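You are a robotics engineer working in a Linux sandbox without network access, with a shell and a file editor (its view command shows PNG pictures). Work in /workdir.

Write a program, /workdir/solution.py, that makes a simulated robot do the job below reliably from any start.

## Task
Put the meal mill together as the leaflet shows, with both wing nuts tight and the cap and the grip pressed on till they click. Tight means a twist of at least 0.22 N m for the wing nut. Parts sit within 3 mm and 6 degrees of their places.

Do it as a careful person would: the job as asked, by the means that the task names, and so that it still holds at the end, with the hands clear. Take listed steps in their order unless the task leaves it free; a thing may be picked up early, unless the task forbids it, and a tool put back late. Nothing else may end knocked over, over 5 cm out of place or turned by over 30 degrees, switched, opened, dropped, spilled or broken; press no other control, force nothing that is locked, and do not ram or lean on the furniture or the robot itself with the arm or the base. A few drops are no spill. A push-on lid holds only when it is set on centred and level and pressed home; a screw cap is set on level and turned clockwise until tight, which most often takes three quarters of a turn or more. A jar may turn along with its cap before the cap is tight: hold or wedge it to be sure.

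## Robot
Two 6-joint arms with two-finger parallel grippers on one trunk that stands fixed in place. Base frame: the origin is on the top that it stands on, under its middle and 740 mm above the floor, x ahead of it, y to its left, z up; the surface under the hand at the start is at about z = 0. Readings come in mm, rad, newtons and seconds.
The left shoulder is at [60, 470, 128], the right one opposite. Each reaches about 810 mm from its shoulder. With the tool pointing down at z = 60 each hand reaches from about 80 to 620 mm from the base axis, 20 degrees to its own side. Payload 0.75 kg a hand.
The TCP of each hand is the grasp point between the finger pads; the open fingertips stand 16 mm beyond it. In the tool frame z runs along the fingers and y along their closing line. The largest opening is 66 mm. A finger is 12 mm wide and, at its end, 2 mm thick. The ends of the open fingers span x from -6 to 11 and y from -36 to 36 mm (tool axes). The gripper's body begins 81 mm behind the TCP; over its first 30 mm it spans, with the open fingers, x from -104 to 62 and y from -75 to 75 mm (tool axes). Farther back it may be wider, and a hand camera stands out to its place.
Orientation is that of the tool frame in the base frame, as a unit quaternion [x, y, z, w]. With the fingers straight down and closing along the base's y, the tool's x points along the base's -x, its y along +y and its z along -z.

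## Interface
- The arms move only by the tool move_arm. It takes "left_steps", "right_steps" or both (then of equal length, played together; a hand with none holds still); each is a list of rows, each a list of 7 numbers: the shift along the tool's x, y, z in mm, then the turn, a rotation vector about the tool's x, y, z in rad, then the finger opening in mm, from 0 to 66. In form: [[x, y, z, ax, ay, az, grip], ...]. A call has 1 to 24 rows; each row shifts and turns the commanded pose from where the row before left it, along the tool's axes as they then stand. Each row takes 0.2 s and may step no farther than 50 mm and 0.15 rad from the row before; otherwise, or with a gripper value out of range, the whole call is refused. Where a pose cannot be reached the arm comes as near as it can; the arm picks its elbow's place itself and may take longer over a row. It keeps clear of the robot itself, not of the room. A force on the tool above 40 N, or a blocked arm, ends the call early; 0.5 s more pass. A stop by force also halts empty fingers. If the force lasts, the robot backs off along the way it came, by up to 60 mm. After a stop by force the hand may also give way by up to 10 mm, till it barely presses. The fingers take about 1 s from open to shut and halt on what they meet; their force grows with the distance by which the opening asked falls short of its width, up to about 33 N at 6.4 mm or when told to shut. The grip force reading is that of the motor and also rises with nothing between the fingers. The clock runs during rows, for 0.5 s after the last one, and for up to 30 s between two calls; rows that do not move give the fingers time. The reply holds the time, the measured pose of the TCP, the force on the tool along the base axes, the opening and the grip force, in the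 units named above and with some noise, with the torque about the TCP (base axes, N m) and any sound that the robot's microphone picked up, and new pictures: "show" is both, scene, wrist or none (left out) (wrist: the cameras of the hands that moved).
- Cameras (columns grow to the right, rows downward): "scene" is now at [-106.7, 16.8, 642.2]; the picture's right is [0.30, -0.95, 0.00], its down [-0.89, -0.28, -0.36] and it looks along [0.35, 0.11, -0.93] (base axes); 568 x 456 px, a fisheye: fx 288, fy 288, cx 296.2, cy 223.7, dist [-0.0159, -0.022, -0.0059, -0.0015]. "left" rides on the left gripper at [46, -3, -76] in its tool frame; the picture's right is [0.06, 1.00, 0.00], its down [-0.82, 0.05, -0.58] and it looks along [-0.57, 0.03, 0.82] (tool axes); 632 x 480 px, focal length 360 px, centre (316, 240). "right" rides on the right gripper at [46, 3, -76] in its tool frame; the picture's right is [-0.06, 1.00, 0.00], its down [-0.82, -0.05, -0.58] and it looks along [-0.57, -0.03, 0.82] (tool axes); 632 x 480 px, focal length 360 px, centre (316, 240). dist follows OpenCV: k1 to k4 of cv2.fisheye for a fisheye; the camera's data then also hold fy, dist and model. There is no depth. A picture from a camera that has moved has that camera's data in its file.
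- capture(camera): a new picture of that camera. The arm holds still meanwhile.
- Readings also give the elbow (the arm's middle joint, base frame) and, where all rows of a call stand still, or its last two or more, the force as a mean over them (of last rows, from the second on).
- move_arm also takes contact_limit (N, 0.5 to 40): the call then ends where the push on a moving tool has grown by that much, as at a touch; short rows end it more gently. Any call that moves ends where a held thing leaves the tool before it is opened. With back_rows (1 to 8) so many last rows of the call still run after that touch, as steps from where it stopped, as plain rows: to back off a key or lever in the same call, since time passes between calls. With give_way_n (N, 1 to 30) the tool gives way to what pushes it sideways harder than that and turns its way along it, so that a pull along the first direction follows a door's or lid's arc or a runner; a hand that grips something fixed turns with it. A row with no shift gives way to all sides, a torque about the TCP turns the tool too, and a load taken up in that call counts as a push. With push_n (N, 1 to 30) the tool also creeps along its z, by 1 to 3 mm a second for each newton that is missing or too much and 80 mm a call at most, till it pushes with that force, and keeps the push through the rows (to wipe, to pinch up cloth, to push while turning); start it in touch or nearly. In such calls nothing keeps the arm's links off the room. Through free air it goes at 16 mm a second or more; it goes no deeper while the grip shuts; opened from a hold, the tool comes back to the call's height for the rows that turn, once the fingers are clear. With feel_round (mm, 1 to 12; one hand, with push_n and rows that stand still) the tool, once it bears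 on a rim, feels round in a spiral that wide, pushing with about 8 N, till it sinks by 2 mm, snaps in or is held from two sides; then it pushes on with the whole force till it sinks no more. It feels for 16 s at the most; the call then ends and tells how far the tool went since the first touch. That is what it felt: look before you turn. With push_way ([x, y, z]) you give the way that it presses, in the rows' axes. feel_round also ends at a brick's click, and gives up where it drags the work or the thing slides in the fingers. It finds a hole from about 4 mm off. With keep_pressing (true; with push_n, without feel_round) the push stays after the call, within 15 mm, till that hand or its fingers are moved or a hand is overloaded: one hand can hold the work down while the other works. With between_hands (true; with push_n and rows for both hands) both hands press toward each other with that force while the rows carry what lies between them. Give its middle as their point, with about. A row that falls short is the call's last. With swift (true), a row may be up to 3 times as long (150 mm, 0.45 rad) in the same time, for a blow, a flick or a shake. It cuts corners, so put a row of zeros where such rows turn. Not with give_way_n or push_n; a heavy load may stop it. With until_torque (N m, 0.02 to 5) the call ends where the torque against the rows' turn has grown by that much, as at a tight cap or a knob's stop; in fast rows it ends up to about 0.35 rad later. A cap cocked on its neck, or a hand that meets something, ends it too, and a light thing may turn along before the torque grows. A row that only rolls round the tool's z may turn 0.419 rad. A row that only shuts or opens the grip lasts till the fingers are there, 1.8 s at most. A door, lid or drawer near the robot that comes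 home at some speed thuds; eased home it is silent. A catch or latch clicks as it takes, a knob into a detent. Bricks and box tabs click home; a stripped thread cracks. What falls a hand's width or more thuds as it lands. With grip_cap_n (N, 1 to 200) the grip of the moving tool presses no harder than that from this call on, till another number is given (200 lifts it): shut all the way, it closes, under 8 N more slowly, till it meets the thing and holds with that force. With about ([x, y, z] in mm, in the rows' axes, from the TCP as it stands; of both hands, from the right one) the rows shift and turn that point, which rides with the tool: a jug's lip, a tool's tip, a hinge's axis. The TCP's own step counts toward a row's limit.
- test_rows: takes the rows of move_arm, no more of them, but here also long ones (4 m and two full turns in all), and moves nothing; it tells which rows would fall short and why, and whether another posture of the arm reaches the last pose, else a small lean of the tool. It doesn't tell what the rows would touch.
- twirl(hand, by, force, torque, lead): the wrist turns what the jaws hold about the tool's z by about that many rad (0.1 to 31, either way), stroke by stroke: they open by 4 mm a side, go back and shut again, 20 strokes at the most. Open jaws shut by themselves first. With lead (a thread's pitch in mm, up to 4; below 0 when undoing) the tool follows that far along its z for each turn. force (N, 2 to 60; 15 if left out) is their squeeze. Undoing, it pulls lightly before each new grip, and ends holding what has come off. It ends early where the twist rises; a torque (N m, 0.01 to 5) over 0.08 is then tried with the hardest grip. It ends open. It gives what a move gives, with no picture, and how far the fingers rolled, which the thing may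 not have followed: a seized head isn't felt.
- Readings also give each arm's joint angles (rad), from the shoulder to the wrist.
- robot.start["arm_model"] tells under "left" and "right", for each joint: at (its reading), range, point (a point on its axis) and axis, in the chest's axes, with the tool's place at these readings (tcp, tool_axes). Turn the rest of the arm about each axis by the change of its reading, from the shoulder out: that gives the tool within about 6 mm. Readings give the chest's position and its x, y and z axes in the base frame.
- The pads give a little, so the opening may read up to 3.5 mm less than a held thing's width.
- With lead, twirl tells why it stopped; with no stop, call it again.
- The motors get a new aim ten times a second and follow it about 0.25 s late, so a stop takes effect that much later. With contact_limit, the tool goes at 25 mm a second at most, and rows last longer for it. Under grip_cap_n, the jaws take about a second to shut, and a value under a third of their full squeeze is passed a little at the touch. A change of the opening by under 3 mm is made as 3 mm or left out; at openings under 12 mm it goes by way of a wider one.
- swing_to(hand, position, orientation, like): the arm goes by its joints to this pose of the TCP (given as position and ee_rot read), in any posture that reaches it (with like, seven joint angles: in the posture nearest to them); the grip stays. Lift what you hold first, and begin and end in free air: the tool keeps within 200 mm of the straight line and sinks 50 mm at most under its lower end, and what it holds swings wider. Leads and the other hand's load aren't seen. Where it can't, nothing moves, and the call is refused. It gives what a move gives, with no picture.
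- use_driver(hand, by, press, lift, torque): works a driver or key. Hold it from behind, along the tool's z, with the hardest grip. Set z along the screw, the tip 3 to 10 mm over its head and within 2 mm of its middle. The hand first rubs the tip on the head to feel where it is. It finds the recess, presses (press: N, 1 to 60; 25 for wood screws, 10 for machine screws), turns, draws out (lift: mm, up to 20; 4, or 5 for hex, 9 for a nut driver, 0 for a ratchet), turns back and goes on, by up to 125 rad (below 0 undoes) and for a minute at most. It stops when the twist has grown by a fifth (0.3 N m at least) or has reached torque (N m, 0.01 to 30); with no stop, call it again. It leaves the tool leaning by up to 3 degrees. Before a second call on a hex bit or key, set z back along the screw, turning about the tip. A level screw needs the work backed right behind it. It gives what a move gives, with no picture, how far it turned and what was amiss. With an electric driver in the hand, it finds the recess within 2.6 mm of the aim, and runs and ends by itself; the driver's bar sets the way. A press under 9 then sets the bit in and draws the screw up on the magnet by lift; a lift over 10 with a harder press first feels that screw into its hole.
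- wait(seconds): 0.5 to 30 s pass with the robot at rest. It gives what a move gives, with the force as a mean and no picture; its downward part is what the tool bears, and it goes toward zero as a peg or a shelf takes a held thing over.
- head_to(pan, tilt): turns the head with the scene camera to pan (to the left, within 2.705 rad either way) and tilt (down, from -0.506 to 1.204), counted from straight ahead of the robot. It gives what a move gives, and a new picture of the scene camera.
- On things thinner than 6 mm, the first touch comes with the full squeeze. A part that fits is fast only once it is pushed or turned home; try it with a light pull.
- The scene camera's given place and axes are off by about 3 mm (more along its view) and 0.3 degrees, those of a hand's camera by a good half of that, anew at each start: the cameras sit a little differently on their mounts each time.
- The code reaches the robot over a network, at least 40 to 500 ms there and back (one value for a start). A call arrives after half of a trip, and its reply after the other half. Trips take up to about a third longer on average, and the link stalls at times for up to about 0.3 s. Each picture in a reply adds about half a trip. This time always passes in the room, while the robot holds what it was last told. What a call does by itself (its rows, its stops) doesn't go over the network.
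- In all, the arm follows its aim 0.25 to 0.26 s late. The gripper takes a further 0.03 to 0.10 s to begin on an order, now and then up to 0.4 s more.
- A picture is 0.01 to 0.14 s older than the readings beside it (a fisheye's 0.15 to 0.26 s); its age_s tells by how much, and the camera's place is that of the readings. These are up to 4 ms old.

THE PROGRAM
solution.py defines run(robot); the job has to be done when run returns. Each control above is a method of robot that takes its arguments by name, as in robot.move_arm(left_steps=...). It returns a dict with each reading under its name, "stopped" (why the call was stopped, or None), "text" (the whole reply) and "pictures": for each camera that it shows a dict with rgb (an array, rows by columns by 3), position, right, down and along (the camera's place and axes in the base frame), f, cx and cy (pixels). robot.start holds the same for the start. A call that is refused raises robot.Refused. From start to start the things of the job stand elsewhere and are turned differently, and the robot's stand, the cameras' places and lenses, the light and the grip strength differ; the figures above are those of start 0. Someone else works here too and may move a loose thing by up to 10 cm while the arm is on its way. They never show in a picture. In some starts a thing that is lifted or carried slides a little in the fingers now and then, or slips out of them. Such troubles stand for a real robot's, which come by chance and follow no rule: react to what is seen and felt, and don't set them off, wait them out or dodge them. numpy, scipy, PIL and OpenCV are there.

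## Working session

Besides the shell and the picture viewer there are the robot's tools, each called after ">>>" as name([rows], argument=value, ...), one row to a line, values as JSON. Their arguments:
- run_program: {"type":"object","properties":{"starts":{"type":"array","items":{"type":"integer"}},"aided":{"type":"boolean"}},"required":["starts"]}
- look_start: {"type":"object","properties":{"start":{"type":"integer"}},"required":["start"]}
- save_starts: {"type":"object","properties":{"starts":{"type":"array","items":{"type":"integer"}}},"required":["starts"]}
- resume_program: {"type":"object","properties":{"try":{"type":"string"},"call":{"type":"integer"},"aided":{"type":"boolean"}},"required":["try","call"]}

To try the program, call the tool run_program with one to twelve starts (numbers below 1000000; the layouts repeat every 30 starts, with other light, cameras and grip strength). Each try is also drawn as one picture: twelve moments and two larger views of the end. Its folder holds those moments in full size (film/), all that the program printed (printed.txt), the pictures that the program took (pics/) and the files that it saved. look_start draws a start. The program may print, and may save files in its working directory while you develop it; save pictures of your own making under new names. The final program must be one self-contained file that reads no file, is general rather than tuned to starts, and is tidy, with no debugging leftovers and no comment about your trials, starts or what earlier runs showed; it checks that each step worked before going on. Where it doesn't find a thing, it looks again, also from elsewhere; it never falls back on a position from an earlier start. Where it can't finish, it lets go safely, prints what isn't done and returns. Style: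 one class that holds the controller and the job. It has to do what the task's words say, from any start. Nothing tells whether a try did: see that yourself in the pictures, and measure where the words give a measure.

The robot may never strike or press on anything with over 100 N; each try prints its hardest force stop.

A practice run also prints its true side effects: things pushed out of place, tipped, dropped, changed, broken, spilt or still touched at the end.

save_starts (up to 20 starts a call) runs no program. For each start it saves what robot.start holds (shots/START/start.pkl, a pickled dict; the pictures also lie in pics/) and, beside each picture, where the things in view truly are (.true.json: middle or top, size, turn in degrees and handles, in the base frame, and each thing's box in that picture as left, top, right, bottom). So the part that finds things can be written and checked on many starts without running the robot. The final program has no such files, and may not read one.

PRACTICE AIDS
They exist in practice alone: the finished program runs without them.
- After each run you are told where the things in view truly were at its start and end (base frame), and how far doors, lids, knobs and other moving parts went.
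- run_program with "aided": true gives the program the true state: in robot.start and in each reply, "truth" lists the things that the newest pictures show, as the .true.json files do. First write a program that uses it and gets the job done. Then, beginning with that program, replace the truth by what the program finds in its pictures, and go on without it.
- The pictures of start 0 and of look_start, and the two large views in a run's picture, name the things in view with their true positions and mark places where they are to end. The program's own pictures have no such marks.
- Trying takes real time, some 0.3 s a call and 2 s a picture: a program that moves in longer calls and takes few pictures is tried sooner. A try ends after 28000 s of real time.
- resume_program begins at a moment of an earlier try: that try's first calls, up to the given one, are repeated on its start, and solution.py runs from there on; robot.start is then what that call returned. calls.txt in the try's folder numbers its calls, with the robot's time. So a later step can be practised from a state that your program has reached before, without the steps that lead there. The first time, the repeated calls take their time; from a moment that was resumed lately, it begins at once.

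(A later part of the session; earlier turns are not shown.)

```bash
cd /workdir && cat src/f_plan.py src/b_parts.py
```

```text
    # ---------------------------------------------------------------------- planning

    def named(self, name):
        return self.all_named(name)[0]

    def seat_of(self, step):
        return self.named(step.base).pose @ step.seat

    def way_of(self, step):
        return self.named(step.base).pose[:3, :3] @ step.way

    def pan_corridor(self):
        """Points on the table in front of the mill, where the pan has to pass."""
        return placed(self.mill.pose, list(product(range(-190, -50, 5), range(-30, 31, 5), [10])))

    def free_places(self, thing):
        """Some poses on the table, well apart, in which a part could be set down."""
        kind, spots = thing.kind, placed(self.mill.pose, WORK_AREA)
        spots = spots[(spots[:, 0] > 80) & (spots[:, 0] < 560) & (abs(WORK_AREA[:, 1]) < 440)]
        points = np.r_[self.fixtures([thing]), placed(self.mill.pose, [circle(r, 0, 60) for r in (60, 115)])[0:2].reshape(-1, 3)]
        if not self.is_seated('pan'):
            points = np.r_[points, self.pan_corridor(), self.pan_corridor() - (30, 0, 0)]
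        near = cKDTree(points[points[:, 2] < 260, :2])
        room = near.query(spots[:, :2])[0]
        merit = np.where(room > 30, room.clip(0, 90 + kind.radius) - 0.12 * abs(spots[:, 1]), -np.inf)
        places = []
        for _ in range(12):
            if merit.max() > -np.inf:
                spot = spots[merit.argmax()]
                merit[norm(spots - spot, axis=1) < 100] = -np.inf
                places += [pose for pose in resting_poses(kind, *spot[:2], step=30) if pose[2, 2] > -0.9 and abs(pose[2, 1]) < 0.1
                           and near.query(placed(pose, kind.cloud[::5])[:, :2])[0].min() > 20]
        return places

    def first_costs(self, hand, tools, grips, rise):
        """The least that grips at these tool poses can cost: by reach, lean and the table alone."""
        costs = np.full(tools.shape[:-2], np.inf)
        lowest = (tools[..., 2, :3] @ HAND_CORNERS.T.astype(tools.dtype)).min(-1) + tools[..., 2, 3]
        widths = np.array([grip.width for grip in grips])[:, None]
        slant = abs(tools[..., 2, 1])
        fine = (lowest - slant * (widths / 2 + 7) > 1.2) & (slant < 0.5) & (tools[..., 2, 2] < 0.2)
        room = np.minimum(joint_room(self.joints_for(hand, tools[fine])),
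                          joint_room(self.joints_for(hand, shift(*rise) @ tools[fine])))
        costs[fine] = np.where(room > 0.02, 0.03 / (room.clip(0, 1) + 0.05), np.inf)
        return costs + 2 * slant * (widths > 5) + np.array([grip.cost for grip in grips])[:, None] / 2

    def least_gap(self, hand, poses, points, opening):
        """The least clearance at some tool poses; the test ends at the first one that fails."""
        least = 12.0
        for joints in self.joints_for(hand, np.array(poses)):
            if joint_room(joints) < -0.02:
                return 0.0
            least = min(least, self.clearance(hand, joints, points, opening, enough=least, laden=False))
            if least < 1.2:
                return 0.0
        return least

    def table_cost(self, hand, kind, pose, grip, points):
        """What the lack of room adds to the cost of a grip on a part that rests at this pose."""
        tool, opening = pose @ grip.pose, min(FULL_OPENING, grip.width + 14)
        poses = [tool @ shift(z=-back) for back in (0, 20, grip.run_up)]
        least = self.least_gap(hand, poses, np.r_[points, placed(pose, kind.cloud).astype(np.float32)], opening)
        least = min(least, self.least_gap(hand, [shift(z=35) @ tool], points, grip.width))
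        return 2.5 / least if least > 1.2 else np.inf

    def seat_cost(self, hand, step, seat, grip, points):
        """The same for a part on its way to the seat; also how far before it to let go."""
        way, best = self.way_of(step), (np.inf, 0.0)
        for drop in np.linspace(0, step.drop, int(step.drop / 4) + 2):
            pose = shift(*(-drop * way)) @ seat
            tool = pose @ grip.pose
            least = self.least_gap(hand, [tool @ shift(z=-back) for back in (0, 20, grip.run_up - 15)], points,
                                   min(FULL_OPENING, grip.width + 9))
            if least > 1.2:
                best = min(best, (2.5 / least + drop / 15, drop))
            if least > 5:
                break
        if best[0] < np.inf:
            poses = [shift(*(-ahead * way)) @ seat @ grip.pose
                     for ahead in np.linspace(step.entry, best[1], int(step.entry / 25) + 2)[:-1]]
            least = self.least_gap(hand, poses, points, grip.width)
            best = (best[0] + 2.5 / least if least > 1.2 else np.inf, best[1])
        return best

    def plan(self, thing, step=None, without=()):
        """The first of the cheapest moves that bring a part to its seat, or just to a free spot.

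        On its way the part may be set down on the table, to turn it or to change hands.
        """
        kind, grips, hands = thing.kind, thing.kind.grips, list(SIDE)
        points = self.fixtures([thing, *without])
        poses = np.array([grip.pose for grip in grips])[:, None]
        turns = rz(np.arange(kind.order) * 2 * pi / kind.order)
        places = [thing.pose, *self.free_places(thing)]
        # costs[place, hand, grip, turn] start as lower bounds, and are made true where they matter.
        costs = np.array([[self.first_costs(hand, place @ turns @ poses, grips, (0, 0, 35)) for hand in hands]
                          + np.array(0.8 * (place[2, 2] < 0.9)) for place in places])
        costs += np.array([[1.5 * sum(failure == (hand, id(grip)) for failure in self.failures) for grip in grips]
                           for hand in hands])[..., None]
        tables, allowed = Record(costs=costs, least=costs.min(-1), known=np.zeros(costs.shape, bool)), set()
        if step:
            seats = self.seat_of(step) @ rz(np.arange(step.order) * 2 * pi / step.order)
            costs = np.array([self.first_costs(hand, seats @ poses, grips, -step.entry * self.way_of(step))
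                              for hand in hands]) + self.seat_bias(step, seats, poses)
            goals = Record(costs=costs, least=costs.min(-1), known=np.zeros(costs.shape, bool))
            drops = np.zeros(costs.shape)
        for count in range(4000):
            # values[n][hand, grip] is the cost still to come for a held part, with n more stops allowed.
            values = [goals.least if step else tables.least[1:].min(0, initial=np.inf)]
            stops = []
            for _ in range(3 if step else 0):
                onward = (tables.least[1:] + values[-1]).min((1, 2), initial=np.inf)
                stops.append(tables.least[1:] + onward[:, None, None] + 2.5)
                values.append(np.minimum(values[0], stops[-1].min(0, initial=np.inf)))
            place, chain = 0, []
            for level in range(len(values) - 1, -1, -1):
                total = tables.least[place] + values[level]
                h, g = np.unravel_index(total.argmin(), total.shape)
                if np.isinf(total[h, g]):
                    return None
                chain.append((place, h, g, tables.costs[place, h, g].argmin()))
                if step and values[level][h, g] == values[0][h, g]:
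                    chain.append((h, g, goals.costs[h, g].argmin()))
                    break
                place = 1 + (stops[level - 1] if step else tables.least[1:])[:, h, g].argmin()
                chain.append((place, h, g, tables.costs[place, h, g].argmin()))
            unknown = [at for at in chain if not (tables if len(at) == 4 else goals).known[at]]
            for at in unknown:
                (h, g, k), book = at[-3:], tables if len(at) == 4 else goals
                if book is tables:
                    extra = self.table_cost(hands[h], kind, places[at[0]] @ turns[k], grips[g], points)
                else:
                    extra, drops[at] = self.seat_cost(hands[h], step, seats[k], grips[g], points)
                book.costs[at] += max(extra - (0.4 if book is tables else 0.8) - count / 250, -0.1)
                book.known[at], book.least[at[:-1]] = True, book.costs[at[:-1]].min()
            for at in chain[:2] * (not unknown):
                if len(at) == 4 and at not in allowed:
                    hand, tool = hands[at[1]], places[at[0]] @ turns[at[3]] @ grips[at[2]].pose
                    allowed.add(at)
                    if not all(self.allowed(hand, self.joints_for(hand, tool @ shift(z=-back)), len(allowed) < 30)
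                               for back in (0, 55)):
                        tables.costs[at], unknown = np.inf, [at]
                        tables.least[at[:-1]] = tables.costs[at[:-1]].min()
            if not unknown:
                (_, h, g, k), end = chain[:2]
                final = len(end) == 3
                return Record(hand=hands[h], grip=grips[g], turn=turns[k], final=final, moves=len(chain) // 2,
                              goal=inv(self.seat_of(step)) @ seats[end[-1]] if final
                              else places[end[0]] @ turns[end[-1]], drop=drops[end] if final else 0.0)
        return None

    def seat_bias(self, step, seats, poses):
        """What a stage adds to the cost of each grip and turn at its seat."""
        if step.name == 'crank':
            return np.where(seats[:, :3, 0] @ self.mill.pose[:3, 1] < -0.7, 0.0, np.inf)
        if step.name == 'pan':
            return np.where(poses[..., 1, 3] < -25, 0.0, np.inf)
        return np.where(abs(poses[..., 2, 1]) < 0.6, 0.0, np.inf)

    def loose_parts(self, but=None):
        return [thing for thing in self.things if thing.kind.grips and not thing.seated and thing is not but]

    def blocker(self, thing, step):
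        """The loose part that leaves no room to move this one, if there is such a part."""
        near = cKDTree(placed(thing.pose, thing.kind.cloud))
        if step and step.name == 'pan':
            near = cKDTree(np.r_[near.data, self.pan_corridor()])
        others = sorted(self.loose_parts(thing), key=lambda t: near.query(placed(t.pose, t.kind.cloud))[0].min())
        if self.plan(thing, step, others):
            return next(t for i, t in enumerate(others) if self.plan(thing, step, others[:i + 1]))
        return None

    def can_pick(self, thing, points):
        """Whether some hand could take a part up among these points."""
        kind = thing.kind
        poses = thing.pose @ rz(np.arange(kind.order) * 2 * pi / kind.order)
        for hand in SIDE:
            costs = self.first_costs(hand, poses @ np.array([grip.pose for grip in kind.grips])[:, None], kind.grips,
                                     (0, 0, 35))
            if any(self.table_cost(hand, kind, poses[k], kind.grips[g], points) < np.inf
                   for g, k in zip(*np.nonzero(costs < np.inf))):
                return True
        return False

    def misplaced(self):
        """The loose parts that lie in the pan's way, or that the growing mill would put out of reach."""
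        corridor, points = cKDTree(self.pan_corridor()[:, :2]), self.fixtures(self.loose_parts())
        seats, found = {'mill': self.mill.pose}, []
        for step in STAGES:
            for thing in self.all_named(step.name) * (step.name not in seats and step.name != 'pan'):
                if not thing.seated and (corridor.query(placed(thing.pose, thing.kind.cloud)[:, :2])[0].min() < 8
                                         or not self.can_pick(thing, points)):
                    found.append(thing)
            seats[step.name] = seats[step.base] @ step.seat
            points = np.r_[points, placed(seats[step.name], KINDS[step.name].cloud).astype(np.float32)]
        return found


# ------------------------------------------------------------------------- the parts
# Each has its origin in the middle of its bottom. Ears, lugs and wings lie along y.

ROUND = 24
PITCHES = (0, -12, 12, -24, 24, -33, 33, -40, 40, -44, 46, 50, 54)
STEEP_PITCHES = (*PITCHES, -50, -60, 62, -72, 72, -84, 84)


def pinches(width, spots, depth, pitches=PITCHES, headings=(0,), cost=0.0, axes=np.eye(4)):
    """Grips that close on a spot of a part, depth behind the fingertips. The first spot is best."""
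    return [Record(width=width, cost=cost + 0.3 * rank + abs(pitch) / 100,
                   pose=shift(*spot) @ axes @ pointing(radians(heading), radians(pitch)) @ shift(-3, 0, depth - 16))
            for rank, spot in enumerate(spots) for heading in headings for pitch in pitches]


def round_pinches(width, z, depth=5, headings=(0,)):
    """Grips across a turned part; those off its axis are for when it lies on its side."""
    return [*pinches(width, [(0, 0, z)], depth, STEEP_PITCHES, headings),
            *(grip for x in (-2.5, 2.5) for grip in pinches(width, [(x, 0, z)], depth, (-43, -40, 47, 50), headings))]


def kind_of(colour, lofts, order=ROUND, tilts=(0,), grips=(), painted=None):
    """A kind of thing. It looks the same at order turns, and can rest at these tilts about y.

    Those that are pairs also give a roll about its own axis; nothing is set down like that.
    """
    mesh = solid(*lofts)
    middle = (mesh.corners.min(0) + mesh.corners.max(0)) / 2
    rests = [ry(tilt) @ rz(roll) @ shift(*-middle) for tilt, roll in radians([np.r_[t, 0][:2] for t in tilts])]
    radius = norm(mesh.corners - middle, axis=1).max()
    cloud = cloud_of(mesh, 3.0 if len(grips) or len(lofts) > 9 and radius < 200 else 6.0 if radius < 90 else 12.0)
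    for grip in grips:
        seen = placed(inv(grip.pose), cloud)
        grip.run_up = max(55.0, 40 - seen[(abs(seen[:, :2]) < (35, grip.width / 2 + 25)).all(1), 2].min())
    return Record(colour=colour, mesh=mesh, paint=solid(*lofts[:painted]), cloud=cloud, middle=middle,
                  radius=radius, order=order,
                  rests=[shift(z=-placed(rest, mesh.corners)[:, 2].min()) @ rest for rest in rests],
                  grips=[g for g in grips if gap(placed(inv(g.pose), cloud), BODY_PLANES) > 8])


def tray_ring(inset, z):
    return octagon(inset - 28.6, 28.6 - inset, inset - 27, 59.4 - inset, z, 2.2)


POST = 74.0
CRANK_ARM = 110.0
LEG = np.array([(-49.6, 33.6), (-41.6, 30.6), (49.6, 30.6), (49.6, 49.6), (-49.6, 49.6)])
WING = placed(rz(pi / 2) @ rx(pi / 2),
              prism([(7.5, 2), (12, 3), (19, 12), (19, 20), (12.3, 21), (7.5, 13)], -2, 2))
PANELS = list(product(range(6, 200, 88), range(-204, 200, 102)))
WALL_PINCHES = [Record(width=2.0, cost=0.1 + abs(pitch) / 100 + abs(abs(side) - 30) / 200,
                       pose=rz(radians(side)) @ shift(48.5, 0, 47) @ ry(radians(24))
                       @ pointing(way * pi / 2, radians(pitch)) @ shift(-3, 0, -8))
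                for side in (-45, -30, -15, 0, 15, 30, 45) for way in (-1, 1) for pitch in (-20, 0, 20, 35)]

KINDS = {
    'mill': kind_of('red', [
        box(-73.8, 58.8, -83.6, 83.6, 0.4, 8), box(-49.6, 49.6, -49.6, 49.6, 46.8, 73.4),
        box(40, 49.6, -31, 31, 8, 46.8), prism(LEG, 8, 46.8)[:-1], prism(LEG[::-1] * (1, -1), 8, 46.8)[:-1],
        lathe((37, 73.4), (37, 95.2), (29.1, 95.2), (29.1, 80.1), (23.6, 80.1), (23.6, 74.2), (4.6, 74.2),
              (4.6, 74.1), count=32),
        *(lathe((5, 8), (5, 8.6), (0, 9.5), count=12) + (x, y, 0) for x in (-57.9, 43.7) for y in (-69.6, 69.6)),
        *both_ways(soft_box(-12.4, 12.4, 46, 86.1, 49.2, 72.4, 1.6), mouth(rectangle(28.8, 36.7, -6, 6, 95.2)),
                   lathe((3.85, 73), (3.85, 206.1), (2.9, 207.9), (0, 207.9), count=16) + (0, POST, 0))], 1),
    'pan': kind_of('dark', [
        soft_box(-5.5, 5.5, -59.2, -26.5, 8.3, 31.4, 1.4),
        capped(tray_ring(0, 0), tray_ring(0, 33.6), tray_ring(0.4, 33.6), tray_ring(0.4, 1.2))], 1,
        grips=[*pinches(11, [(0, -50, 22), (0, -46, 22)], 10, (0, -8, 8, -15, 15, -20, 20, -25, 25, -35, 35, 45), (90, 270)),
               *pinches(58, [(0, 10, 24), (0, -12, 24), (0, 35, 24)], 8, PITCHES, (90, 270), 0.5),
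               *pinches(1.2, [(0, 59, 27)], 8, PITCHES, (0, 180), 1.0)], painted=1),
    'shaft': kind_of('steel', [
        lathe((0, 0), (2.8, 0), (4, 2), (4, 22), (8, 22), (8, 27.5), square(10, 27.5), square(10, 91),
              (5, 96.6), (5, 166), square(7.1, 166), square(7.1, 178.2), (2.9, 184), (2.9, 193.2), (1.5, 196),
              (0, 196))], 4, (91.2,),
        pinches(10, [(0, 0, 135), (0, 0, 110)], 12, STEEP_PITCHES, (0, 22, 45, 68))),
    'cone burr': kind_of('dark', [
        lathe(square(10.3, 0), (20.7, 0), (17.75, 17), (12.35, 34), square(10.3, 34), square(10.3, 0))], 4, (0, 104, 180),
        pinches(37, [(0, 0, 13), (0, 0, 19)], 8, STEEP_PITCHES, range(0, 90, 15))),
    'worm': kind_of('gold', [
        lathe(square(10.4, 0), (11.1, 0), (11.1, 32), square(10.4, 32), square(10.4, 0))], 4, (0, 90),
        pinches(23, [(0, 0, 19)], 8, STEEP_PITCHES, range(0, 90, 15))),
    'ring burr': kind_of('dark', [
        lathe((23.3, 0), (28.75, 0), (28.75, 28), (23.3, 28), (23.3, 0), count=32),
        *both_ways(box(-4.5, 4.5, 28.4, 35.6, 8, 17.7))], 2, (0,),
        pinches(58, [(0, 0, 20), (0, 0, 16)], 8, STEEP_PITCHES, range(45, 136, 9))),
    'hopper': kind_of('steel', [
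        lathe((31, 0), (32.6, 0), (32.6, 14.5), (57.8, 66), (55.5, 66), (29.9, 13.4), (23.3, 13), (23.3, 10), (31, 10),
              (31, 0), count=32),
        *both_ways(box(-12.8, 12.8, 56.5, 87.6, 60.2, 66), mouth(circle(5.05, 66), 0, POST))], 2,
        grips=WALL_PINCHES, painted=1),
    'spacer': kind_of('dark', [lathe((4.8, 0), (8.8, 0), (8.8, 20), (5.0, 20), (4.8, 0))], ROUND, (0, 90),
                      round_pinches(18, 12, 6)),
    'bridge': kind_of('red', [
        box(-14, 14, -90, 90, 0, 10), mouth(circle(8.1, 10)), *both_ways(mouth(circle(4.8, 10), 0, POST))], 2,
        grips=[*pinches(28, [(0, 0, 5), (0, 20, 5), (0, -20, 5)], 4, PITCHES[:9], (90,)),
               *pinches(28, [(0, 0, 8), (0, 35, 8), (0, -35, 8)], 3, PITCHES[:9], (90,), 0.6)]),
    'bush': kind_of('gold', [
        lathe((5.1, 0), (7.8, 0), (7.8, 10), (12, 10), (12, 22), (5.1, 22), (5.1, 0))], ROUND, (0, 90, 180),
        [*round_pinches(24, 16.5, 4), *pinches(24, [(0, 0, 14)], 4, (-140, -130, 130, 140))]),
    'wing nut': kind_of('gold', [lathe((4.3, 0), (8, 0), (8, 11), (4.3, 11), (4.3, 0)), *both_ways(WING)], 2,
                        (0, 90, (90, 18), (90, -18)),
                        [*round_pinches(38, 16),
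                         *pinches(37, [(0, 0, 16)], 7, (-84, -72, -60, 62, 72, 84), (-18, 18), 1.5),
                         *pinches(11, [(-4, 0, 5.5)], 4, PITCHES[:9], (90, 270), 1.0, ry(-pi / 2))]),
    'setting ring': kind_of('gold', [lathe((5.1, 0), (16.2, 0), (16.2, 13.5), (5.1, 13.5), (5.1, 0))], ROUND, (0, 90),
                            round_pinches(32, 9)),
    'crank': kind_of('dark', [
        lathe((0, 0), (11.9, 0), (11.9, 13.7), square(7.1, 13.7), square(7.1, 0)),
        box(10, CRANK_ARM - 9, -7, 7, 5.1, 12.4),
        lathe((0, 0), (10.8, 0), (10.8, 13.7), (0, 13.7)) + (CRANK_ARM, 0, 0),
        lathe((3.9, 13.7), (3.9, 42), (2.5, 44.8), (0, 44.8), count=16) + (CRANK_ARM, 0, 0)], 1,
        grips=pinches(14, [(30, 0, 9), (45, 0, 9), (65, 0, 9)], 5, PITCHES[:9], (0, 180)), painted=3),
    'grip': kind_of('wood', [
        lathe((0, 1), (4.2, 1), (4.2, 0), (13, 0), (13.1, 34), (15.5, 46), (13, 55.8), (6.5, 59.7), (0, 59.7))],
        ROUND, (0, 87), [*pinches(26, [(0, 0, 26)], 8, STEEP_PITCHES), *pinches(31, [(0, 0, 45)], 10)]),
    'cap': kind_of('dark', [lathe((0, 1), (3.2, 1), (3.2, 0), (9.7, 0), (9.7, 15.7), (5.8, 19.8), (0, 19.8))], ROUND,
                   (0, 90, 180), [*round_pinches(20, 10, 6), *pinches(20, [(0, 0, 9)], 5, (-140, -130, 130, 140))]),
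    'block': kind_of('brown', [box(-35, 35, -55, 55, 0, 26)], 2),
    'board': kind_of('brown', [box(-50, 50, -50, 50, 0, 12),
                               *(box(x - 3, x + 3, y - 3, y + 3, 12, 20) for x in (-26, 26) for y in (-26, 26))], 4),
    'rest': kind_of('brown', [box(-6, 6, -39, 39, 0, 12), *both_ways(box(-28, 28, 39, 51, 0, 12))], 2),
    'tin': kind_of('gold', [lathe((66, 0), (66, 150)), lathe((66, 150), (66, 176), (0, 176))], painted=1),
    'leaflet': kind_of('red', [placed(shift(-75) @ ry(-pi / 3), loft) for loft in (
        *(mouth(rectangle(x + 12, x + 36, y + 34, y + 68, 0.1)) for x, y in PANELS), box(0, 303, -209, 209, -3, 0),
        *(mouth(rectangle(x, x + 88, y, y + 102, 0)) for x, y in PANELS))], 1, painted=len(PANELS)),
}
```

```bash
cd /workdir && cat src/e_look.py
```

```text
    # ----------------------------------------------------------------------- looking

    def look(self, camera):
        """Takes a picture and gives it its true pose, its edges and its colours."""
        picture = self.listen(self.robot.capture(camera=camera))['pictures'][camera]
        image = cv2.GaussianBlur(picture['rgb'].astype(np.float32), (0, 0), 0.7)
        view = Record(camera=camera, image=image, focal=picture['f'], dist=picture.get('dist'),
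                      centre=np.array([picture['cx'], picture['cy']]) - 0.5, pose=camera_pose(picture), screens=[])
        if camera in SIDE:
            arm = self.arms[camera]
            view.joints, view.pose = arm.joints, self.pose_at(camera) @ arm.lens
            view.screens.append(facing(solid(*fingers(arm.opening, 0.9)), inv(arm.lens)))
        view.screens += [facing(self.arm_mesh(hand), inv(view.pose)) for hand in SIDE if hand != camera]
        self.digest(view)
        return view

    def digest(self, view):
        view.clear = np.ones(view.image.shape[:2], np.float32)
        for screen in view.screens:
            view.clear *= 1 - silhouette(view, screen)
        view.edges = edge_map(view.image) * view.clear[..., None]
        spots = self.shown(view, view.pose, WORK_AREA + (self.mill.pose[:3, 3] if self.mill else (300, 0, 0)))[1]
        if len(spots) > 15 or view.camera not in self.table_colour:
            self.table_colour[view.camera] = np.median(view.image[spots[:, 1], spots[:, 0]], axis=0)
        view.colours = colour_maps(view.image, view.clear, self.table_colour[view.camera])

    @staticmethod
    def shown(view, pose, points, border=4):
        """Which points this view's camera would show from a pose, and their pixels."""
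        seen = placed(inv(pose), points)
        pixels = np.round(project(view, seen).clip(-9, 9999)).astype(int)
        shown = (seen[:, 2] > 1) & in_picture(view, pixels, border)
        shown[shown] = view.clear[pixels[shown, 1], pixels[shown, 0]] > 0
        return shown, pixels[shown]

    def viewpoints(self, hand, target, distances, elevations, rolls=(0,), turn=15):
        """The joint positions at which the hand's camera looks at a point."""
        distance, elevation, heading, roll = np.array(
            list(product(distances, elevations, range(0, 360, turn), rolls)), float).T
        tools = pointing(radians(heading), radians(55 - elevation)) @ rz(radians(roll))
        cameras = tools @ self.arms[hand].lens
        tools[:, :3, 3] = target - cameras[:, :3, 3] - cameras[:, :3, 2] * distance[:, None]
        joints = self.joints_for(hand, tools)
        return joints[joint_room(joints) > 0.05]

    def face(self, hand, target, radius, distances, elevations, cost_of, keep_off=(), floor=50.0):
        """Takes the hand's camera to a clear view of a point. cost_of judges the lines of sight."""
        arm = self.arms[hand]
        choices = self.viewpoints(hand, target, distances, elevations)
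        eyes = (self.pose_at(hand, choices) @ arm.lens)[:, :3, 3]
        costs = cost_of(target - eyes) + norm((choices - arm.joints) * JOINT_LEVER, axis=1) / 1800
        points = np.concatenate([self.obstacles(hand), *keep_off])
        around = points[norm(points - target, axis=1) > radius] - target
        tries = 3
        for i in np.argsort(costs):
            ray = unit(eyes[i] - target)
            ahead = around[(around @ ray > 0) & (around @ ray < norm(eyes[i] - target))]
            if (tries and norm(np.cross(ahead, ray), axis=1).min(initial=99) > 9
                    and self.clearance(hand, choices[i], points, FULL_OPENING, floor, 22) >= 22
                    and self.allowed(hand, choices[i])):
                arm.order, tries = FULL_OPENING, tries - 1
                if self.travel(hand, choices[i]):
                    return True
        return False

    # ------------------------------------------------------------------- calibrating

    def find_mill(self):
        """Finds the mill's body, the largest red thing, with the head's camera."""
        kind = KINDS['mill']
        for pan, tilt in ((0.0, 1.1), (0.3, 0.95), (-0.3, 0.95)):
            self.note(self.robot.head_to(pan=pan, tilt=tilt))
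            view = self.look('scene')
            spots = ground(view, np.dstack(np.indices(view.clear.shape)[::-1]), 40)
            red = (view.colours['red'] > 0.5) & (abs(spots - (375, 0, 40)) < (275, 450, 1)).all(2)
            count, _, sizes, centres = cv2.connectedComponentsWithStats(
                cv2.morphologyEx(red.astype(np.uint8), cv2.MORPH_OPEN, np.ones((5, 5))))
            if count > 1:
                x, y, _ = ground(view, centres[1 + sizes[1:, cv2.CC_STAT_AREA].argmax()], 45)
                mill = Record(name='mill', kind=kind, seated=True)
                starts = [shift(x, y) @ rz(radians(yaw)) for yaw in range(-40, 41, 10)]
                locate([view], mill, starts, 30, (10, 10, 0, 0, 0, 0.2))
                if mill.score > 0.4:
                    self.mill = mill
                    self.things.append(mill)
                    return True
        return False

    def find_clutter(self):
        """Finds the tall things at the back of the table, which the arms have to keep off."""
        view = self.look('scene')
        spots = list(product(range(400, 800, 90), range(-630, 631, 90)))
        for name, yaws in (('leaflet', range(-45, 46, 15)), ('tin', [0])):
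            thing = Record(name=name, kind=KINDS[name], seated=False)
            starts = [shift(x, y) @ rz(radians(yaw)) for x, y in spots for yaw in yaws]
            locate([view], thing, starts, 60, (20, 20, 0, 0, 0, 0.2), keep=5)
            if thing.score > 0.25:
                self.things.append(thing)

    def fit_lens(self, hand, views):
        """Finds where the camera truly sits on the hand, from the open fingers in its pictures."""
        arm, steps = self.arms[hand], []
        for view in views:
            seen = Record(**{**vars(view), 'pose': arm.given_lens, 'screens': [], 'edges': edge_map(view.image)})
            tips = Record(kind=Record(mesh=solid(*fingers(FULL_OPENING, 0, FINGER)), colour=None), pose=np.eye(4))
            offset, _ = best_shift(seen, tips.kind, tips.pose, 20)
            free = loose(seen, (2, 2, 2, 0.003, 0.003, 0.003), seen.pose)
            free.step[:2] = -offset * 100 / seen.focal
            seen.pose = seen.pose @ nudge(free.step)
            refine([seen], [tips], [free], (10, 6, 4, 3, 2, 2))
            steps.append(free.step)
        arm.lens = arm.given_lens @ nudge(np.median(steps, axis=0))

    def sight_mill(self, view, reach):
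        """Finds the mill in a hand's picture and keeps that for the calibration."""
        mill = self.mill
        offset, _ = best_shift(view, mill.kind, mill.pose, reach)
        view.pose = view.pose @ nudge([0, 0, 0, offset[1] / view.focal, -offset[0] / view.focal, 0])
        refine([view], [mill], [loose(view, (30, 30, 30, 0.2, 0.2, 0.2), mill.pose @ shift(z=70))],
               (14, 10, 7, 5, 3, 2, 2))
        if mill.fit > 0.4 and mill.count > 300:
            self.sightings.append((view.camera, view.joints, inv(view.pose) @ mill.pose))

    def fit_arms(self):
        """Finds the joint offsets, the hands' mounts and the mill's pose that suit all sightings."""
        first, middle = self.mill.pose, shift(z=70)

        def apply(x):
            self.mill.pose = shift(x[0], x[1]) @ first @ rz(x[2] / 300)
            for (hand, arm), (offsets, mount, base) in zip(self.arms.items(), x[3:].reshape(2, 3, 6)):
                shoulder = shift(*SHOULDER[hand])
                arm.offsets, arm.mount = offsets / 150, nudge(mount / (3, 3, 3, 1000, 1000, 1000))
                arm.base = shoulder @ nudge(base / (5, 5, 5, 1500, 1500, 1500)) @ inv(shoulder)

        def residuals(x):
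            apply(x)
            errors = np.array([inv(self.mill.pose @ middle) @ self.pose_at(hand, joints) @ self.arms[hand].lens
                               @ seen @ middle for hand, joints, seen in self.sightings])
            return np.r_[(step_of(errors) * (1, 1, 1, 120, 120, 120)).ravel(), 0.06 * x]

        result = least_squares(residuals, np.zeros(39), loss='soft_l1')
        apply(result.x)
        return result.fun[:-39].reshape(-1, 6)

    def tour(self, hand, goals):
        """Takes a picture from each of some joint positions high over the table."""
        arm, goals, views = self.arms[hand], list(goals), []
        while goals:
            goal = goals.pop(int(norm((goals - arm.joints) * JOINT_LEVER, axis=1).argmin()))
            if self.travel(hand, goal, 35):
                views.append(self.look(hand))
        self.park(hand)
        return views

    def calibrate(self):
        """Shows the mill to each hand's camera from widely different postures. Returns the views."""
        views = []
        for hand in SIDE:
            points, choices = self.obstacles(hand), []
            for distance in range(280, 700, 50):
                if len(choices) < 120 or distance < 450:
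                    choices += [q for q in self.viewpoints(hand, placed(self.mill.pose, (0, 0, 70)), [distance],
                                                           range(15, 90, 8), (-30, 0, 30))
                                if self.clearance(hand, q, points, floor=225) >= 36]
            choices, chosen = np.array(choices), [self.arms[hand].joints]
            for _ in range(9):
                chosen.append(choices[norm(choices[:, None] - chosen, axis=2).min(1).argmax()])
            own = self.tour(hand, chosen[1:])
            for view in own:
                self.sight_mill(view, 60)
            self.fit_lens(hand, own)
            self.arms[hand].view = Record(**{key: vars(own[0])[key] for key in ('image', 'clear', 'focal', 'centre', 'dist')})
            views += own
        for again in (True, False):
            self.misfit = self.fit_arms()
            self.sightings = []
            for view in views:
                view.pose = self.pose_at(view.camera, view.joints) @ self.arms[view.camera].lens
                if again:
                    self.sight_mill(view, 12)
        return views

    # ----------------------------------------------------------------- finding things

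    def covered(self, view, pose, spots):
        """Which spots this view's camera would show well from a pose."""
        rays = pose[:3, 3] - spots
        return self.shown(view, pose, spots, 30)[0] & (norm(rays, axis=1) < 560) & (unit(rays)[:, 2] > 0.7)

    def survey(self, views):
        """Adds views from above till they show each spot of the work area twice."""
        spots = placed(self.mill.pose, WORK_AREA)
        for hand in SIDE:
            own = spots[:, 1] * SIDE[hand] < 20
            points = self.obstacles(hand)
            choices = np.concatenate([self.viewpoints(hand, spot, (400,), (65, 85), turn=45)
                                      for spot in spots[own][::5]])
            cover = np.array([self.covered(self.arms[hand].view, pose, spots) & own
                              for pose in self.pose_at(hand, choices) @ self.arms[hand].lens])
            need, goals = 2.0 - sum((self.covered(view, view.pose, spots) for view in views), 0 * spots[:, 0]), []
            while len(goals) < 9:
                gains = cover @ need.clip(0, 2) ** 2 * self.random.uniform(0.9, 1.0, len(cover))
                best = gains.argmax()
                if gains[best] < 12:
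                    break
                if self.clearance(hand, choices[best], points, floor=215) >= 36:
                    goals.append(choices[best])
                    need -= cover[best]
                cover[norm(choices - choices[best], axis=1) < 0.25] = False
            views += self.tour(hand, goals)
        self.floor = 0.0
        return views

    def levels_at(self, name, point):
        """The heights at which a thing of this name could rest near a point."""
        levels = {0.0, 12.0} if name == 'bridge' else {0.0}
        for thing in self.things:
            if thing.name in SHELVES and name not in SHELVES:
                *size, level = SHELVES[thing.name]
                if (abs(placed(inv(thing.pose), point)[:2]) < np.add(size, 8)).all():
                    levels.add(level)
        return levels

    def fitted(self, views, name, middle, reach, slack=0.0):
        """A thing of this name for each way in which it can rest near a point, fitted to the views."""
        kind, trials, lean = KINDS[name], [], 0.002
        groups = [resting_poses(kind, *middle[:2], level, int(np.clip(300 / kind.radius, 4, 18)), [rest])
                  for level in self.levels_at(name, middle) for rest in kind.rests]
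        if name == 'shaft' and middle[2] > 60:
            upright = Record(kind=kind, pose=shift(*middle[:2], 6))
            groups, lean = [[pose @ rz(yaw) for pose in leaning_poses(upright, (9,)) for yaw in (0, 0.5, 1.0)]], 0.02
        for starts in groups:
            trials.append(Record(name=name, kind=kind, seated=False, sure=False))
            trials[-1].views = locate(views, trials[-1], starts, reach, (5, 5, 0.3, lean, lean, 0.2),
                                      keep=2 + 3 * (lean > 0.01), slack=slack)
        return trials

    def weigh(self, views, name, middle):
        """A thing of this name near a point, placed and scored by the views that show it best."""
        radius = KINDS[name].radius
        ring = (middle + circle(min(radius * 0.6, 40), 0, 8))[None]
        merits = [sample(view, view.open, ring).mean() ** 2 * scale_at(view, middle)
                  * unit(view.pose[:3, 3] - middle)[2] for view in views]
        views = [views[i] for i in np.argsort(merits)[:-5:-1] if merits[i] > 0.3 * max(merits)]
        leads = []
        for thing in self.fitted(views[:1], name, middle, 6 + radius / (2 if name == 'pan' else 4)) if views else ():
            doubt = 0.12 * sum(n == name and norm(spot - middle_of(thing)) < 15 for n, spot in self.misses)
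            doubt += 0.15 * (name == 'shaft' and middle[2] < 60)
            del thing.views
            leads.append(Record(name=name, thing=thing, views=views, doubt=doubt,
                                score=match(views, thing.kind, thing.pose, 3) - doubt))
        return max(leads, key=lambda lead: lead.score, default=Record(name=name, score=0.0))

    def find(self, views, names, faintest=0.2):
        """Finds things of these names in the views and adds them to the known ones."""
        low, high = placed(self.mill.pose, WORK_AREA).min(0) - 60, placed(self.mill.pose, WORK_AREA).max(0) + 60
        cells = np.dstack(np.meshgrid(*(np.arange(low[i], high[i], CELL) for i in (0, 1)), indexing='ij'))
        for view in views:
            view.open = view.clear * ~cover(view, Record(kind=Record(mesh=FEET), pose=np.eye(4)))
            for thing in self.things:
                if thing.name not in SHELVES or thing is self.mill:
                    view.open *= ~cover(view, thing, 10)
                    explain(view, thing)
        names = list(names)
        for shelves, least in ((True, 0.2), (False, 0.4), (False, faintest)):
            leads = self.leads(views, [name for name in names if (name in SHELVES) == shelves], cells)
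            while True:
                lead = max((t for t in leads if t.name in names and t.score > least),
                           key=lambda t: t.score, default=None)
                if lead is None:
                    break
                thing, before = lead.thing, lead.score
                lead.score = thing.score = match(lead.views, thing.kind, thing.pose, 3) - lead.doubt
                if lead.score > before - 0.01:
                    self.adopt(thing, views)
                    names.remove(thing.name)
                    lead.score = 0.0

    def leads(self, views, names, cells):
        """Things of these names, weighed at the spots where their colours show."""
        votes, leads = {}, []
        for name in dict.fromkeys(names):
            kind = KINDS[name]
            heights = (40,) if name == 'hopper' else (12, 30) if kind.radius < 25 else (12,)
            colour = 'steel' if name == 'pan' else kind.colour
            for z in heights:
                if (colour, z) not in votes:
                    votes[colour, z] = colour_vote(views, colour, np.insert(cells, 2, z, axis=2))
            spots = likely_spots(kind, [votes[colour, z] for z in heights], cells, 7)
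            if name == 'shaft':
                spots[:0] = [placed(t.pose, (0, y, 104)) for t in self.all_named('block') for y in (-30, 30)]
            for number, spot in enumerate(spots):
                leads.append(self.weigh(views, name, spot))
                if kind.radius > 60 and number and max(t.score for t in leads if t.name == name) > 0.42:
                    break
        return leads

    def adopt(self, thing, views):
        """Adds a thing to the known ones, so that nothing else is seen in its place."""
        self.things.append(thing)
        for view in views:
            if thing.name not in SHELVES:
                explain(view, thing)
            else:
                view.colours['brown'] *= ~cover(view, thing)
        if thing.name == 'bridge' and thing.pose[2, 3] > 6 and not self.all_named('rest'):
            self.things.append(Record(name='rest', kind=KINDS['rest'], seated=False, pose=shift(z=-12) @ thing.pose))

    def all_named(self, name):
        return [thing for thing in self.things if thing.name == name]

    def is_seated(self, name):
        return any(thing.seated for thing in self.all_named(name))

    def missing(self):
        """The names of the parts that have not been found."""
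        names = [step.name for step in STAGES]
        for thing in self.things:
            if thing.name in names:
                names.remove(thing.name)
        return names

    def forget(self, thing):
        """Drops a part that is no longer where it was, and notes that place."""
        self.things = [other for other in self.things if other is not thing]
        self.misses.append((thing.name, middle_of(thing)))

    def views_of(self, middle, radius, distance, elevation, count=1, earlier=()):
        """Pictures of a point on the table, from as many sides."""
        views = list(earlier)

        def cost_of(rays):
            steep = abs(np.degrees(np.arcsin(unit(rays)[:, 2])) + elevation) / 40
            alike = sum((unit(rays) @ view.pose[:3, 2] - 0.7).clip(0, 1) * 8 for view in views)
            return steep + alike + norm(rays, axis=1) / 150 + self.random.uniform(0, 0.1, len(rays))

        for _ in range(count):
            for hand in sorted(SIDE, key=lambda hand: norm(SHOULDER[hand] - middle)):
                self.park(OTHER[hand])
                if self.face(hand, middle, radius, distance + np.array([0, 40, 90]), (42, 54, 64, 75, 85), cost_of):
                    views.append(self.look(hand))
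                    break
        return views

    def search(self, name, everywhere):
        """Looks for a lost part around where it was last, or on the whole table."""
        spots = [spot for missed, spot in self.misses if missed == name]
        if everywhere or not spots:
            for hand in SIDE:
                self.park(hand)
                self.open_to(hand, FULL_OPENING)
            views = self.survey([])
        else:
            views = self.views_of(spots[-1] * (1, 1, 0), 90, 340, 78, 3)
        self.find(views, self.missing(), 0.13)

    def recognise(self, views, names, middle):
        """The thing, of any of these names, that close views show near a point. The first name is likeliest."""
        best = max((trial for name, way in product(names, (1, -1))
                    for trial in self.fitted(views[::way], name, middle, 12 + KINDS[names[0]].radius / 4, SLACK)),
                   key=lambda trial: trial.score + 0.02 * (trial.name == names[0]))
        if best.kind.order in (2, 4) and abs(best.pose[2, 2]) > 0.9:
            best_turn(best.views, best)
            locate(views, best, [best.pose], 1, (2, 2, 0.5, 0.002, 0.002, 0.05), slack=SLACK)
        if 0.2 < best.score < 0.55 and best.name != 'shaft':
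            leaning = Record(**vars(best))
            locate(views, leaning, leaning_poses(best), 5, (5, 5, 3, 0.1, 0.1, 0.2), keep=5, slack=SLACK)
            best = leaning if leaning.score > best.score + 0.1 else best
        del best.views
        return best

    def inspect(self, thing):
        """Looks closely at a loose part, and finds out what it is and how it rests.

        Returns whether it is the part that it was taken for.
        """
        name, kind, middle, views = thing.name, thing.kind, middle_of(thing), []
        for elevation in (62, 62) if name == 'shaft' else (75, 45):
            views = self.views_of(middle, kind.radius + 12, 130 + kind.radius * 1.3, elevation, earlier=views)
        if not views:
            return False
        doubted = self.missing() + [t.name for t in self.things if t.kind.grips and not t.sure]
        rivals = {other for other in doubted if other != name and KINDS[other].colour == kind.colour
                  and 0.6 < KINDS[other].radius / kind.radius < 1.6 and kind.radius < 45 and not thing.sure}
        best = self.recognise(views, [name, *sorted(rivals)], middle)
        if best.score < 0.35:
            self.forget(thing)
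            return False
        if best.name != name and best.name not in self.missing():
            double = min((t for t in self.all_named(best.name) if not t.sure), key=lambda t: t.score)
            double.name, double.kind = name, kind
        vars(thing).update(vars(best), sure=True)
        return best.name == name
```

```bash
cd /workdir && cat src/a_geo.py src/b_models.py
```

```text
"""Puts the meal mill together with two arms, by sight and by touch.

Lengths are in mm and angles in rad. A pose is a 4x4 frame in the robot's base frame.
The parts are known as meshes, which are fitted to the edges in the pictures. The arms
are calibrated on the mill's body, so all planning is done in true poses.
"""
from collections import Counter
from contextlib import suppress
from itertools import islice, product
from types import SimpleNamespace as Record

import cv2
import numpy as np
from numpy import pi, radians
from numpy.linalg import inv, norm
from scipy.ndimage import percentile_filter
from scipy.optimize import least_squares
from scipy.sparse.csgraph import dijkstra
from scipy.spatial import ConvexHull, cKDTree
from scipy.spatial.transform import Rotation

# ---------------------------------------------------------------------------- frames


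def spin(axis, angle):
    """The frame, or stack of frames, turned about axis 0, 1 or 2."""
    angle = np.asarray(angle, float)
    out = np.tile(np.eye(4), angle.shape + (1, 1))
    a, b = (axis + 1) % 3, (axis + 2) % 3
    out[..., a, a] = out[..., b, b] = np.cos(angle)
    out[..., b, a], out[..., a, b] = np.sin(angle), -np.sin(angle)
    return out


def rx(angle):
    return spin(0, angle)


def ry(angle):
    return spin(1, angle)


def rz(angle):
    return spin(2, angle)


def shift(x=0.0, y=0.0, z=0.0):
    """The frame, or stack of frames, shifted by x, y and z."""
    offset = np.stack(np.broadcast_arrays(x, y, z), -1)
    out = np.tile(np.eye(4), offset.shape[:-1] + (1, 1))
    out[..., :3, 3] = offset
    return out


def nudge(step):
    """The frame for a shift and a rotation vector."""
    out = shift(*step[:3])
    out[:3, :3] = Rotation.from_rotvec(step[3:]).as_matrix()
    return out


def step_of(pose):
    """The shift and the rotation vector of a frame or of a stack of frames."""
    turn = Rotation.from_matrix(pose[..., :3, :3]).as_rotvec()
    return np.concatenate([pose[..., :3, 3], turn], -1)


def placed(pose, points):
    return np.asarray(points, float) @ pose[:3, :3].T + pose[:3, 3]


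def heading_of(pose):
    """The direction of a frame's x axis, seen from above."""
    return np.arctan2(pose[1, 0], pose[0, 0])


def unit(vectors):
    return vectors / (norm(vectors, axis=-1, keepdims=True) + 1e-12)


def box_corners(points):
    return np.array(list(product(*zip(points.min(0), points.max(0)))))


def between(first, last, count):
    """Poses in even steps along the straight way; the last is included, the first is not."""
    step = step_of(inv(first) @ last)
    return np.array([first @ nudge(step * (i + 1) / count) for i in range(count)])


def pointing(yaw, pitch):
    """The tool's axes with the fingers down, leant towards the heading yaw by pitch."""
    return rz(yaw) @ ry(pi - np.asarray(pitch))


# ------------------------------------------------------------------------------ arms

SIDE = {'left': -1.0, 'right': 1.0}
OTHER = {'left': 'right', 'right': 'left'}
SHOULDER = {hand: np.array([60.0, -470.0 * side, 128.0]) for hand, side in SIDE.items()}
UPPER_ARM, ELBOW_BEND, FOREARM, HAND_LENGTH = 305.88, 0.19595, 300.0, 199.75
JOINT_LOW = np.array([-2.9, -1.7, 0.5, -2.95, 0.3, -2.95])
JOINT_HIGH = np.array([2.9, 1.16, 2.95, 2.95, 2.13, 2.95])
JOINT_SPARE = 0.06
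JOINT_STIFFNESS = np.array([240.0, 240.0, 230.0, 120.0, 120.0, 12.0])
JOINT_FRICTION = np.array([4.0, 9.0, 7.0, 3.0, 3.0, 5.0]) * 1e-3
JOINT_LEVER = np.array([450.0, 450.0, 350.0, 200.0, 200.0, 130.0])
FULL_OPENING = 66.0


def links(hand, joints):
    """The frames of the elbow, the wrist and the tool."""
    side, q = SIDE[hand], np.moveaxis(np.asarray(joints, float), -1, 0)
    elbow = shift(*SHOULDER[hand]) @ rz(side * q[0]) @ ry(q[1] + ELBOW_BEND) @ shift(z=UPPER_ARM)
    wrist = elbow @ ry(q[2] - ELBOW_BEND - pi / 2) @ shift(x=FOREARM)
    tool = wrist @ rx(side * q[3]) @ ry(q[4]) @ rx(side * q[5]) @ ry(pi / 2) @ shift(z=HAND_LENGTH)
    return elbow, wrist, tool


def forward(hand, joints):
    return links(hand, joints)[2]


def backward(hand, pose):
    """The joints for a tool pose or a stack of them; NaN where it is too far."""
    side = SIDE[hand]
    x, y, z = np.moveaxis(pose[..., :3, 3] - pose[..., :3, 2] * HAND_LENGTH - SHOULDER[hand], -1, 0)
    heading, span = np.arctan2(y, x), np.sqrt(x * x + y * y + z * z)
    with np.errstate(invalid='ignore'):
        inner = np.arccos((UPPER_ARM**2 + span**2 - FOREARM**2) / (2 * UPPER_ARM * span))
        elbow = np.arccos((UPPER_ARM**2 + FOREARM**2 - span**2) / (2 * UPPER_ARM * FOREARM))
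    lift, bend = np.arctan2(np.hypot(x, y), z) - inner - ELBOW_BEND, pi - elbow + ELBOW_BEND
    m = ry(pi / 2 - lift - bend) @ rz(-heading) @ pose @ ry(-pi / 2)
    return np.stack([side * heading, lift, bend, side * np.arctan2(m[..., 1, 0], -m[..., 2, 0]),
                     np.arccos(np.clip(m[..., 0, 0], -1, 1)),
                     side * np.arctan2(m[..., 0, 1], m[..., 0, 2])], -1)


def bending(hand, joints, point, force):
    """How far the joints give under a force at a point of the hand."""
    held = placed(inv(forward(hand, joints)), point)
    moved = forward(hand, joints + 1e-4 * np.eye(6)) @ np.append(held, 1)
    return (moved[:, :3] - point) @ force / 0.1 / JOINT_STIFFNESS


def joint_room(joints):
    """How far the joints are from their nearest limit; negative where there is no solution."""
    return np.nan_to_num(np.minimum(joints - JOINT_LOW, JOINT_HIGH - joints).min(-1), nan=-1.0)


def reading_pose(reply, hand):
    pose = shift(*reply[hand + '_position'])
    pose[:3, :3] = Rotation.from_quat(reply[hand + '_ee_rot']).as_matrix()
    return pose


# ---------------------------------------------------------------------------- meshes
# A loft is a stack of closed rings of points, an array of rings by points by 3.


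def circle(radius, z, count=24):
    angle = np.arange(count) * 2 * pi / count
    radius *= 1 + (pi / count) ** 2 / 3
    return np.c_[radius * np.cos(angle), radius * np.sin(angle), np.full(count, float(z))]


def square(width, z, count=24):
    ring = circle(1.0, z, count)
    ring[:, :2] *= width / 2 / abs(ring[:, :2]).max(1, keepdims=True)
    return ring


def lathe(*profile, count=24):
    """A turned shape, from (radius, z) pairs or ready rings, going out, up and in again."""
    return np.array([circle(*ring, count) if len(ring) == 2 else ring for ring in profile])


def capped(*rings):
    ends = [np.broadcast_to(ring.mean(0), ring.shape) for ring in (rings[0], rings[-1])]
    return np.array([ends[0], *rings, ends[1]])


def rectangle(x0, x1, y0, y1, z):
    return np.array([(x0, y0, z), (x1, y0, z), (x1, y1, z), (x0, y1, z)], float)


def prism(corners, z0, z1):
    return capped(*(np.c_[corners, np.full(len(corners), float(z))] for z in (z0, z1)))


def box(x0, x1, y0, y1, z0, z1):
    return capped(rectangle(x0, x1, y0, y1, z0), rectangle(x0, x1, y0, y1, z1))


def octagon(x0, x1, y0, y1, z, cut):
    return np.array([(x0 + cut, y0, z), (x1 - cut, y0, z), (x1, y0 + cut, z), (x1, y1 - cut, z),
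                     (x1 - cut, y1, z), (x0 + cut, y1, z), (x0, y1 - cut, z), (x0, y0 + cut, z)], float)


def soft_box(x0, x1, y0, y1, z0, z1, cut):
    """A box with rounded edges."""
    return capped(*(octagon(x0 + inset, x1 - inset, y0 + inset, y1 - inset, z, cut - 0.6 * inset)
                    for inset, z in ((cut, z0), (0, z0 + cut), (0, z1 - cut), (cut, z1))))


def mouth(ring, x=0.0, y=0.0):
    """The rim of a hole in an upward face."""
    top = ring + (x, y, 0.01)
    return np.array([top - (0, 0, 0.2), top, np.broadcast_to(top.mean(0), top.shape)])


def both_ways(*lofts):
    return [placed(rz(angle), loft) for loft in lofts for angle in (0, pi)]


def solid(*lofts):
    """The mesh of some lofts: corners, triangles, and edges with their two faces' normals."""
    corners, triangles, edges, normals, start = [], [], [], [], 0
    for loft in lofts:
        index = start + np.arange(loft[..., 0].size).reshape(loft.shape[:2])
        beside, next_point = np.roll(index, -1, 1), np.roll(loft, -1, 1)
        faces = unit(np.cross(next_point[1:] - loft[:-1], loft[1:] - next_point[:-1]))
        triangles += [np.dstack([index[:-1], beside[:-1], beside[1:]]),
                      np.dstack([index[:-1], beside[1:], index[1:]])]
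        edges += [np.dstack([index[:-1], index[1:]]), np.dstack([index[1:-1], beside[1:-1]])]
        normals += [np.stack([np.roll(faces, 1, 1), faces], 2), np.stack([faces[:-1], faces[1:]], 2)]
        if np.allclose(loft[0], loft[-1]):
            edges.append(np.c_[index[0], beside[0]])
            normals.append(np.stack([faces[-1], faces[0]], 1))
        corners.append(loft.reshape(-1, 3))
        start += index.size
    corners = np.concatenate(corners)
    triangles = np.concatenate([t.reshape(-1, 3) for t in triangles])
    edges = np.concatenate([e.reshape(-1, 2) for e in edges])
    normals = np.concatenate([n.reshape(-1, 2, 3) for n in normals])
    a, b, c = corners[triangles.T]
    flatness = (normals[:, 0] * normals[:, 1]).sum(1)
    keep = ((norm(corners[edges[:, 0]] - corners[edges[:, 1]], axis=1) > 1e-6)
            & (flatness < 0.99999) & (norm(normals, axis=2).min(1) > 0.5))
    return Record(corners=corners, triangles=triangles[norm(np.cross(b - a, c - a), axis=1) > 1e-6],
                  edges=edges[keep], normals=normals[keep], sharp=flatness[keep] < 0.65)


def joined(things):
    """Some things as one, with the pose of the first."""
    parts = [(inv(things[0].pose) @ thing.pose, thing.kind.mesh) for thing in things]
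    starts = np.cumsum([0] + [len(mesh.corners) for _, mesh in parts])
    columns = zip(*((placed(pose, mesh.corners), mesh.triangles + start, mesh.edges + start,
                     mesh.normals @ pose[:3, :3].T, mesh.sharp) for (pose, mesh), start in zip(parts, starts)))
    mesh = Record(**dict(zip(('corners', 'triangles', 'edges', 'normals', 'sharp'), map(np.concatenate, columns))))
    return Record(kind=Record(mesh=mesh, paint=None, colour=None), pose=things[0].pose)


def cloud_of(mesh, spacing=4.0):
    """Points spread evenly over a mesh."""
    points = []
    for triangle in mesh.corners[mesh.triangles]:
        count = int(norm(triangle - triangle[[1, 2, 0]], axis=1).max() / spacing) + 1
        u, v = np.array(np.triu_indices(count + 1)) / count
        points.append(np.c_[u, v - u, 1 - v] @ triangle)
    points = np.concatenate(points)
    return points[np.unique(np.round(points / spacing), axis=0, return_index=True)[1]]


# -------------------------------------------------------------------------- the hand

FINGER = ((-30, -15.2, 18.1, 2.8, 19.6), (16, -1.3, 8.5, -0.4, 1.3))      # z, x from, to, y from, to
FINGER_ROOT = ((-75, -24, 24, 4, 24), (-44, -27, 27, 3, 24), (-30, -18, 19, 2.8, 20))
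HAND_BOXES = ((-22, 22, -76, 76, -108, -75), (20, 66, -13, 13, -92, -66), (-105, -25, -28, 28, -138, -91),
              (-33, 33, -32, 32, -235, -81))


def finger_loft(sections, opening, side=1, grow=0.0):
    return capped(*(rectangle(x0 - grow, x1 + grow,
                              *sorted(side * (opening / 2 + y) for y in (y0 - grow, y1 + grow)),
                              z + grow * (z > 0)) for z, x0, x1, y0, y1 in sections))


def fingers(opening, grow=0.0, sections=FINGER_ROOT[:2] + FINGER):
    return [finger_loft(sections, opening, side, grow) for side in (-1, 1)]


def planes_of(lofts):
    """The bounding planes of each loft's convex hull, as one padded array."""
    planes = [np.unique(ConvexHull(loft.reshape(-1, 3)).equations.round(6), axis=0) for loft in lofts]
    return np.array([np.resize(p, (max(map(len, planes)), 4)) for p in planes], np.float32)


HAND_BODY = [box(*size) for size in HAND_BOXES]
BODY_PLANES = planes_of(HAND_BODY)
FINGER_PLANES = planes_of([finger_loft(FINGER, 0), finger_loft(FINGER_ROOT, 0)])
HAND_CLOUD = cloud_of(solid(*HAND_BODY, *fingers(FULL_OPENING)), 10)
HAND_CORNERS = np.unique(np.concatenate([loft[1:-1].reshape(-1, 3) for loft in (*HAND_BODY, *fingers(1.0))]), axis=0)


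def within(points, low, high):
    """The points that lie inside a box."""
    (x, y, z), low, high = points.T, np.float32(low), np.float32(high)
    return points.take(np.flatnonzero((x > low[0]) & (x < high[0]) & (y > low[1]) & (y < high[1])
                                      & (z > low[2]) & (z < high[2])), axis=0)


def gap(points, planes):
    """The least distance, or somewhat less, of any of the points from any of the hulls."""
    if not len(points):
        return np.inf
    flat = planes.reshape(-1, 4)
    return float((flat[:, :3] @ points.T + flat[:, 3:]).reshape(*planes.shape[:2], -1).max(1).min())


def rod(start, end, radius):
    """The loft of a rod of the robot."""
    axis = unit(np.subtract(end, start))
    u = unit(np.cross(axis, (0.3, 0.5, 0.8)))
    ring = circle(radius, 0, int(radius / 2))[:, :2] @ [u, np.cross(axis, u)]
    return np.linspace(start, end, int(norm(np.subtract(end, start)) / 14) + 2)[:, None] + ring


FEET = solid(rod((-10, 0, -10), (-70, 0, 680), 42), lathe((58, 0), (58, 60), (0, 60)),
             *(lathe((112, 0), (112, 14), (72, 16), (72, 85), (60, 90), (60, 165), (0, 165)) + shoulder * (1, 1, 0)
               for shoulder in SHOULDER.values()))
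FEET_CLOUD = cloud_of(FEET, 10)
```

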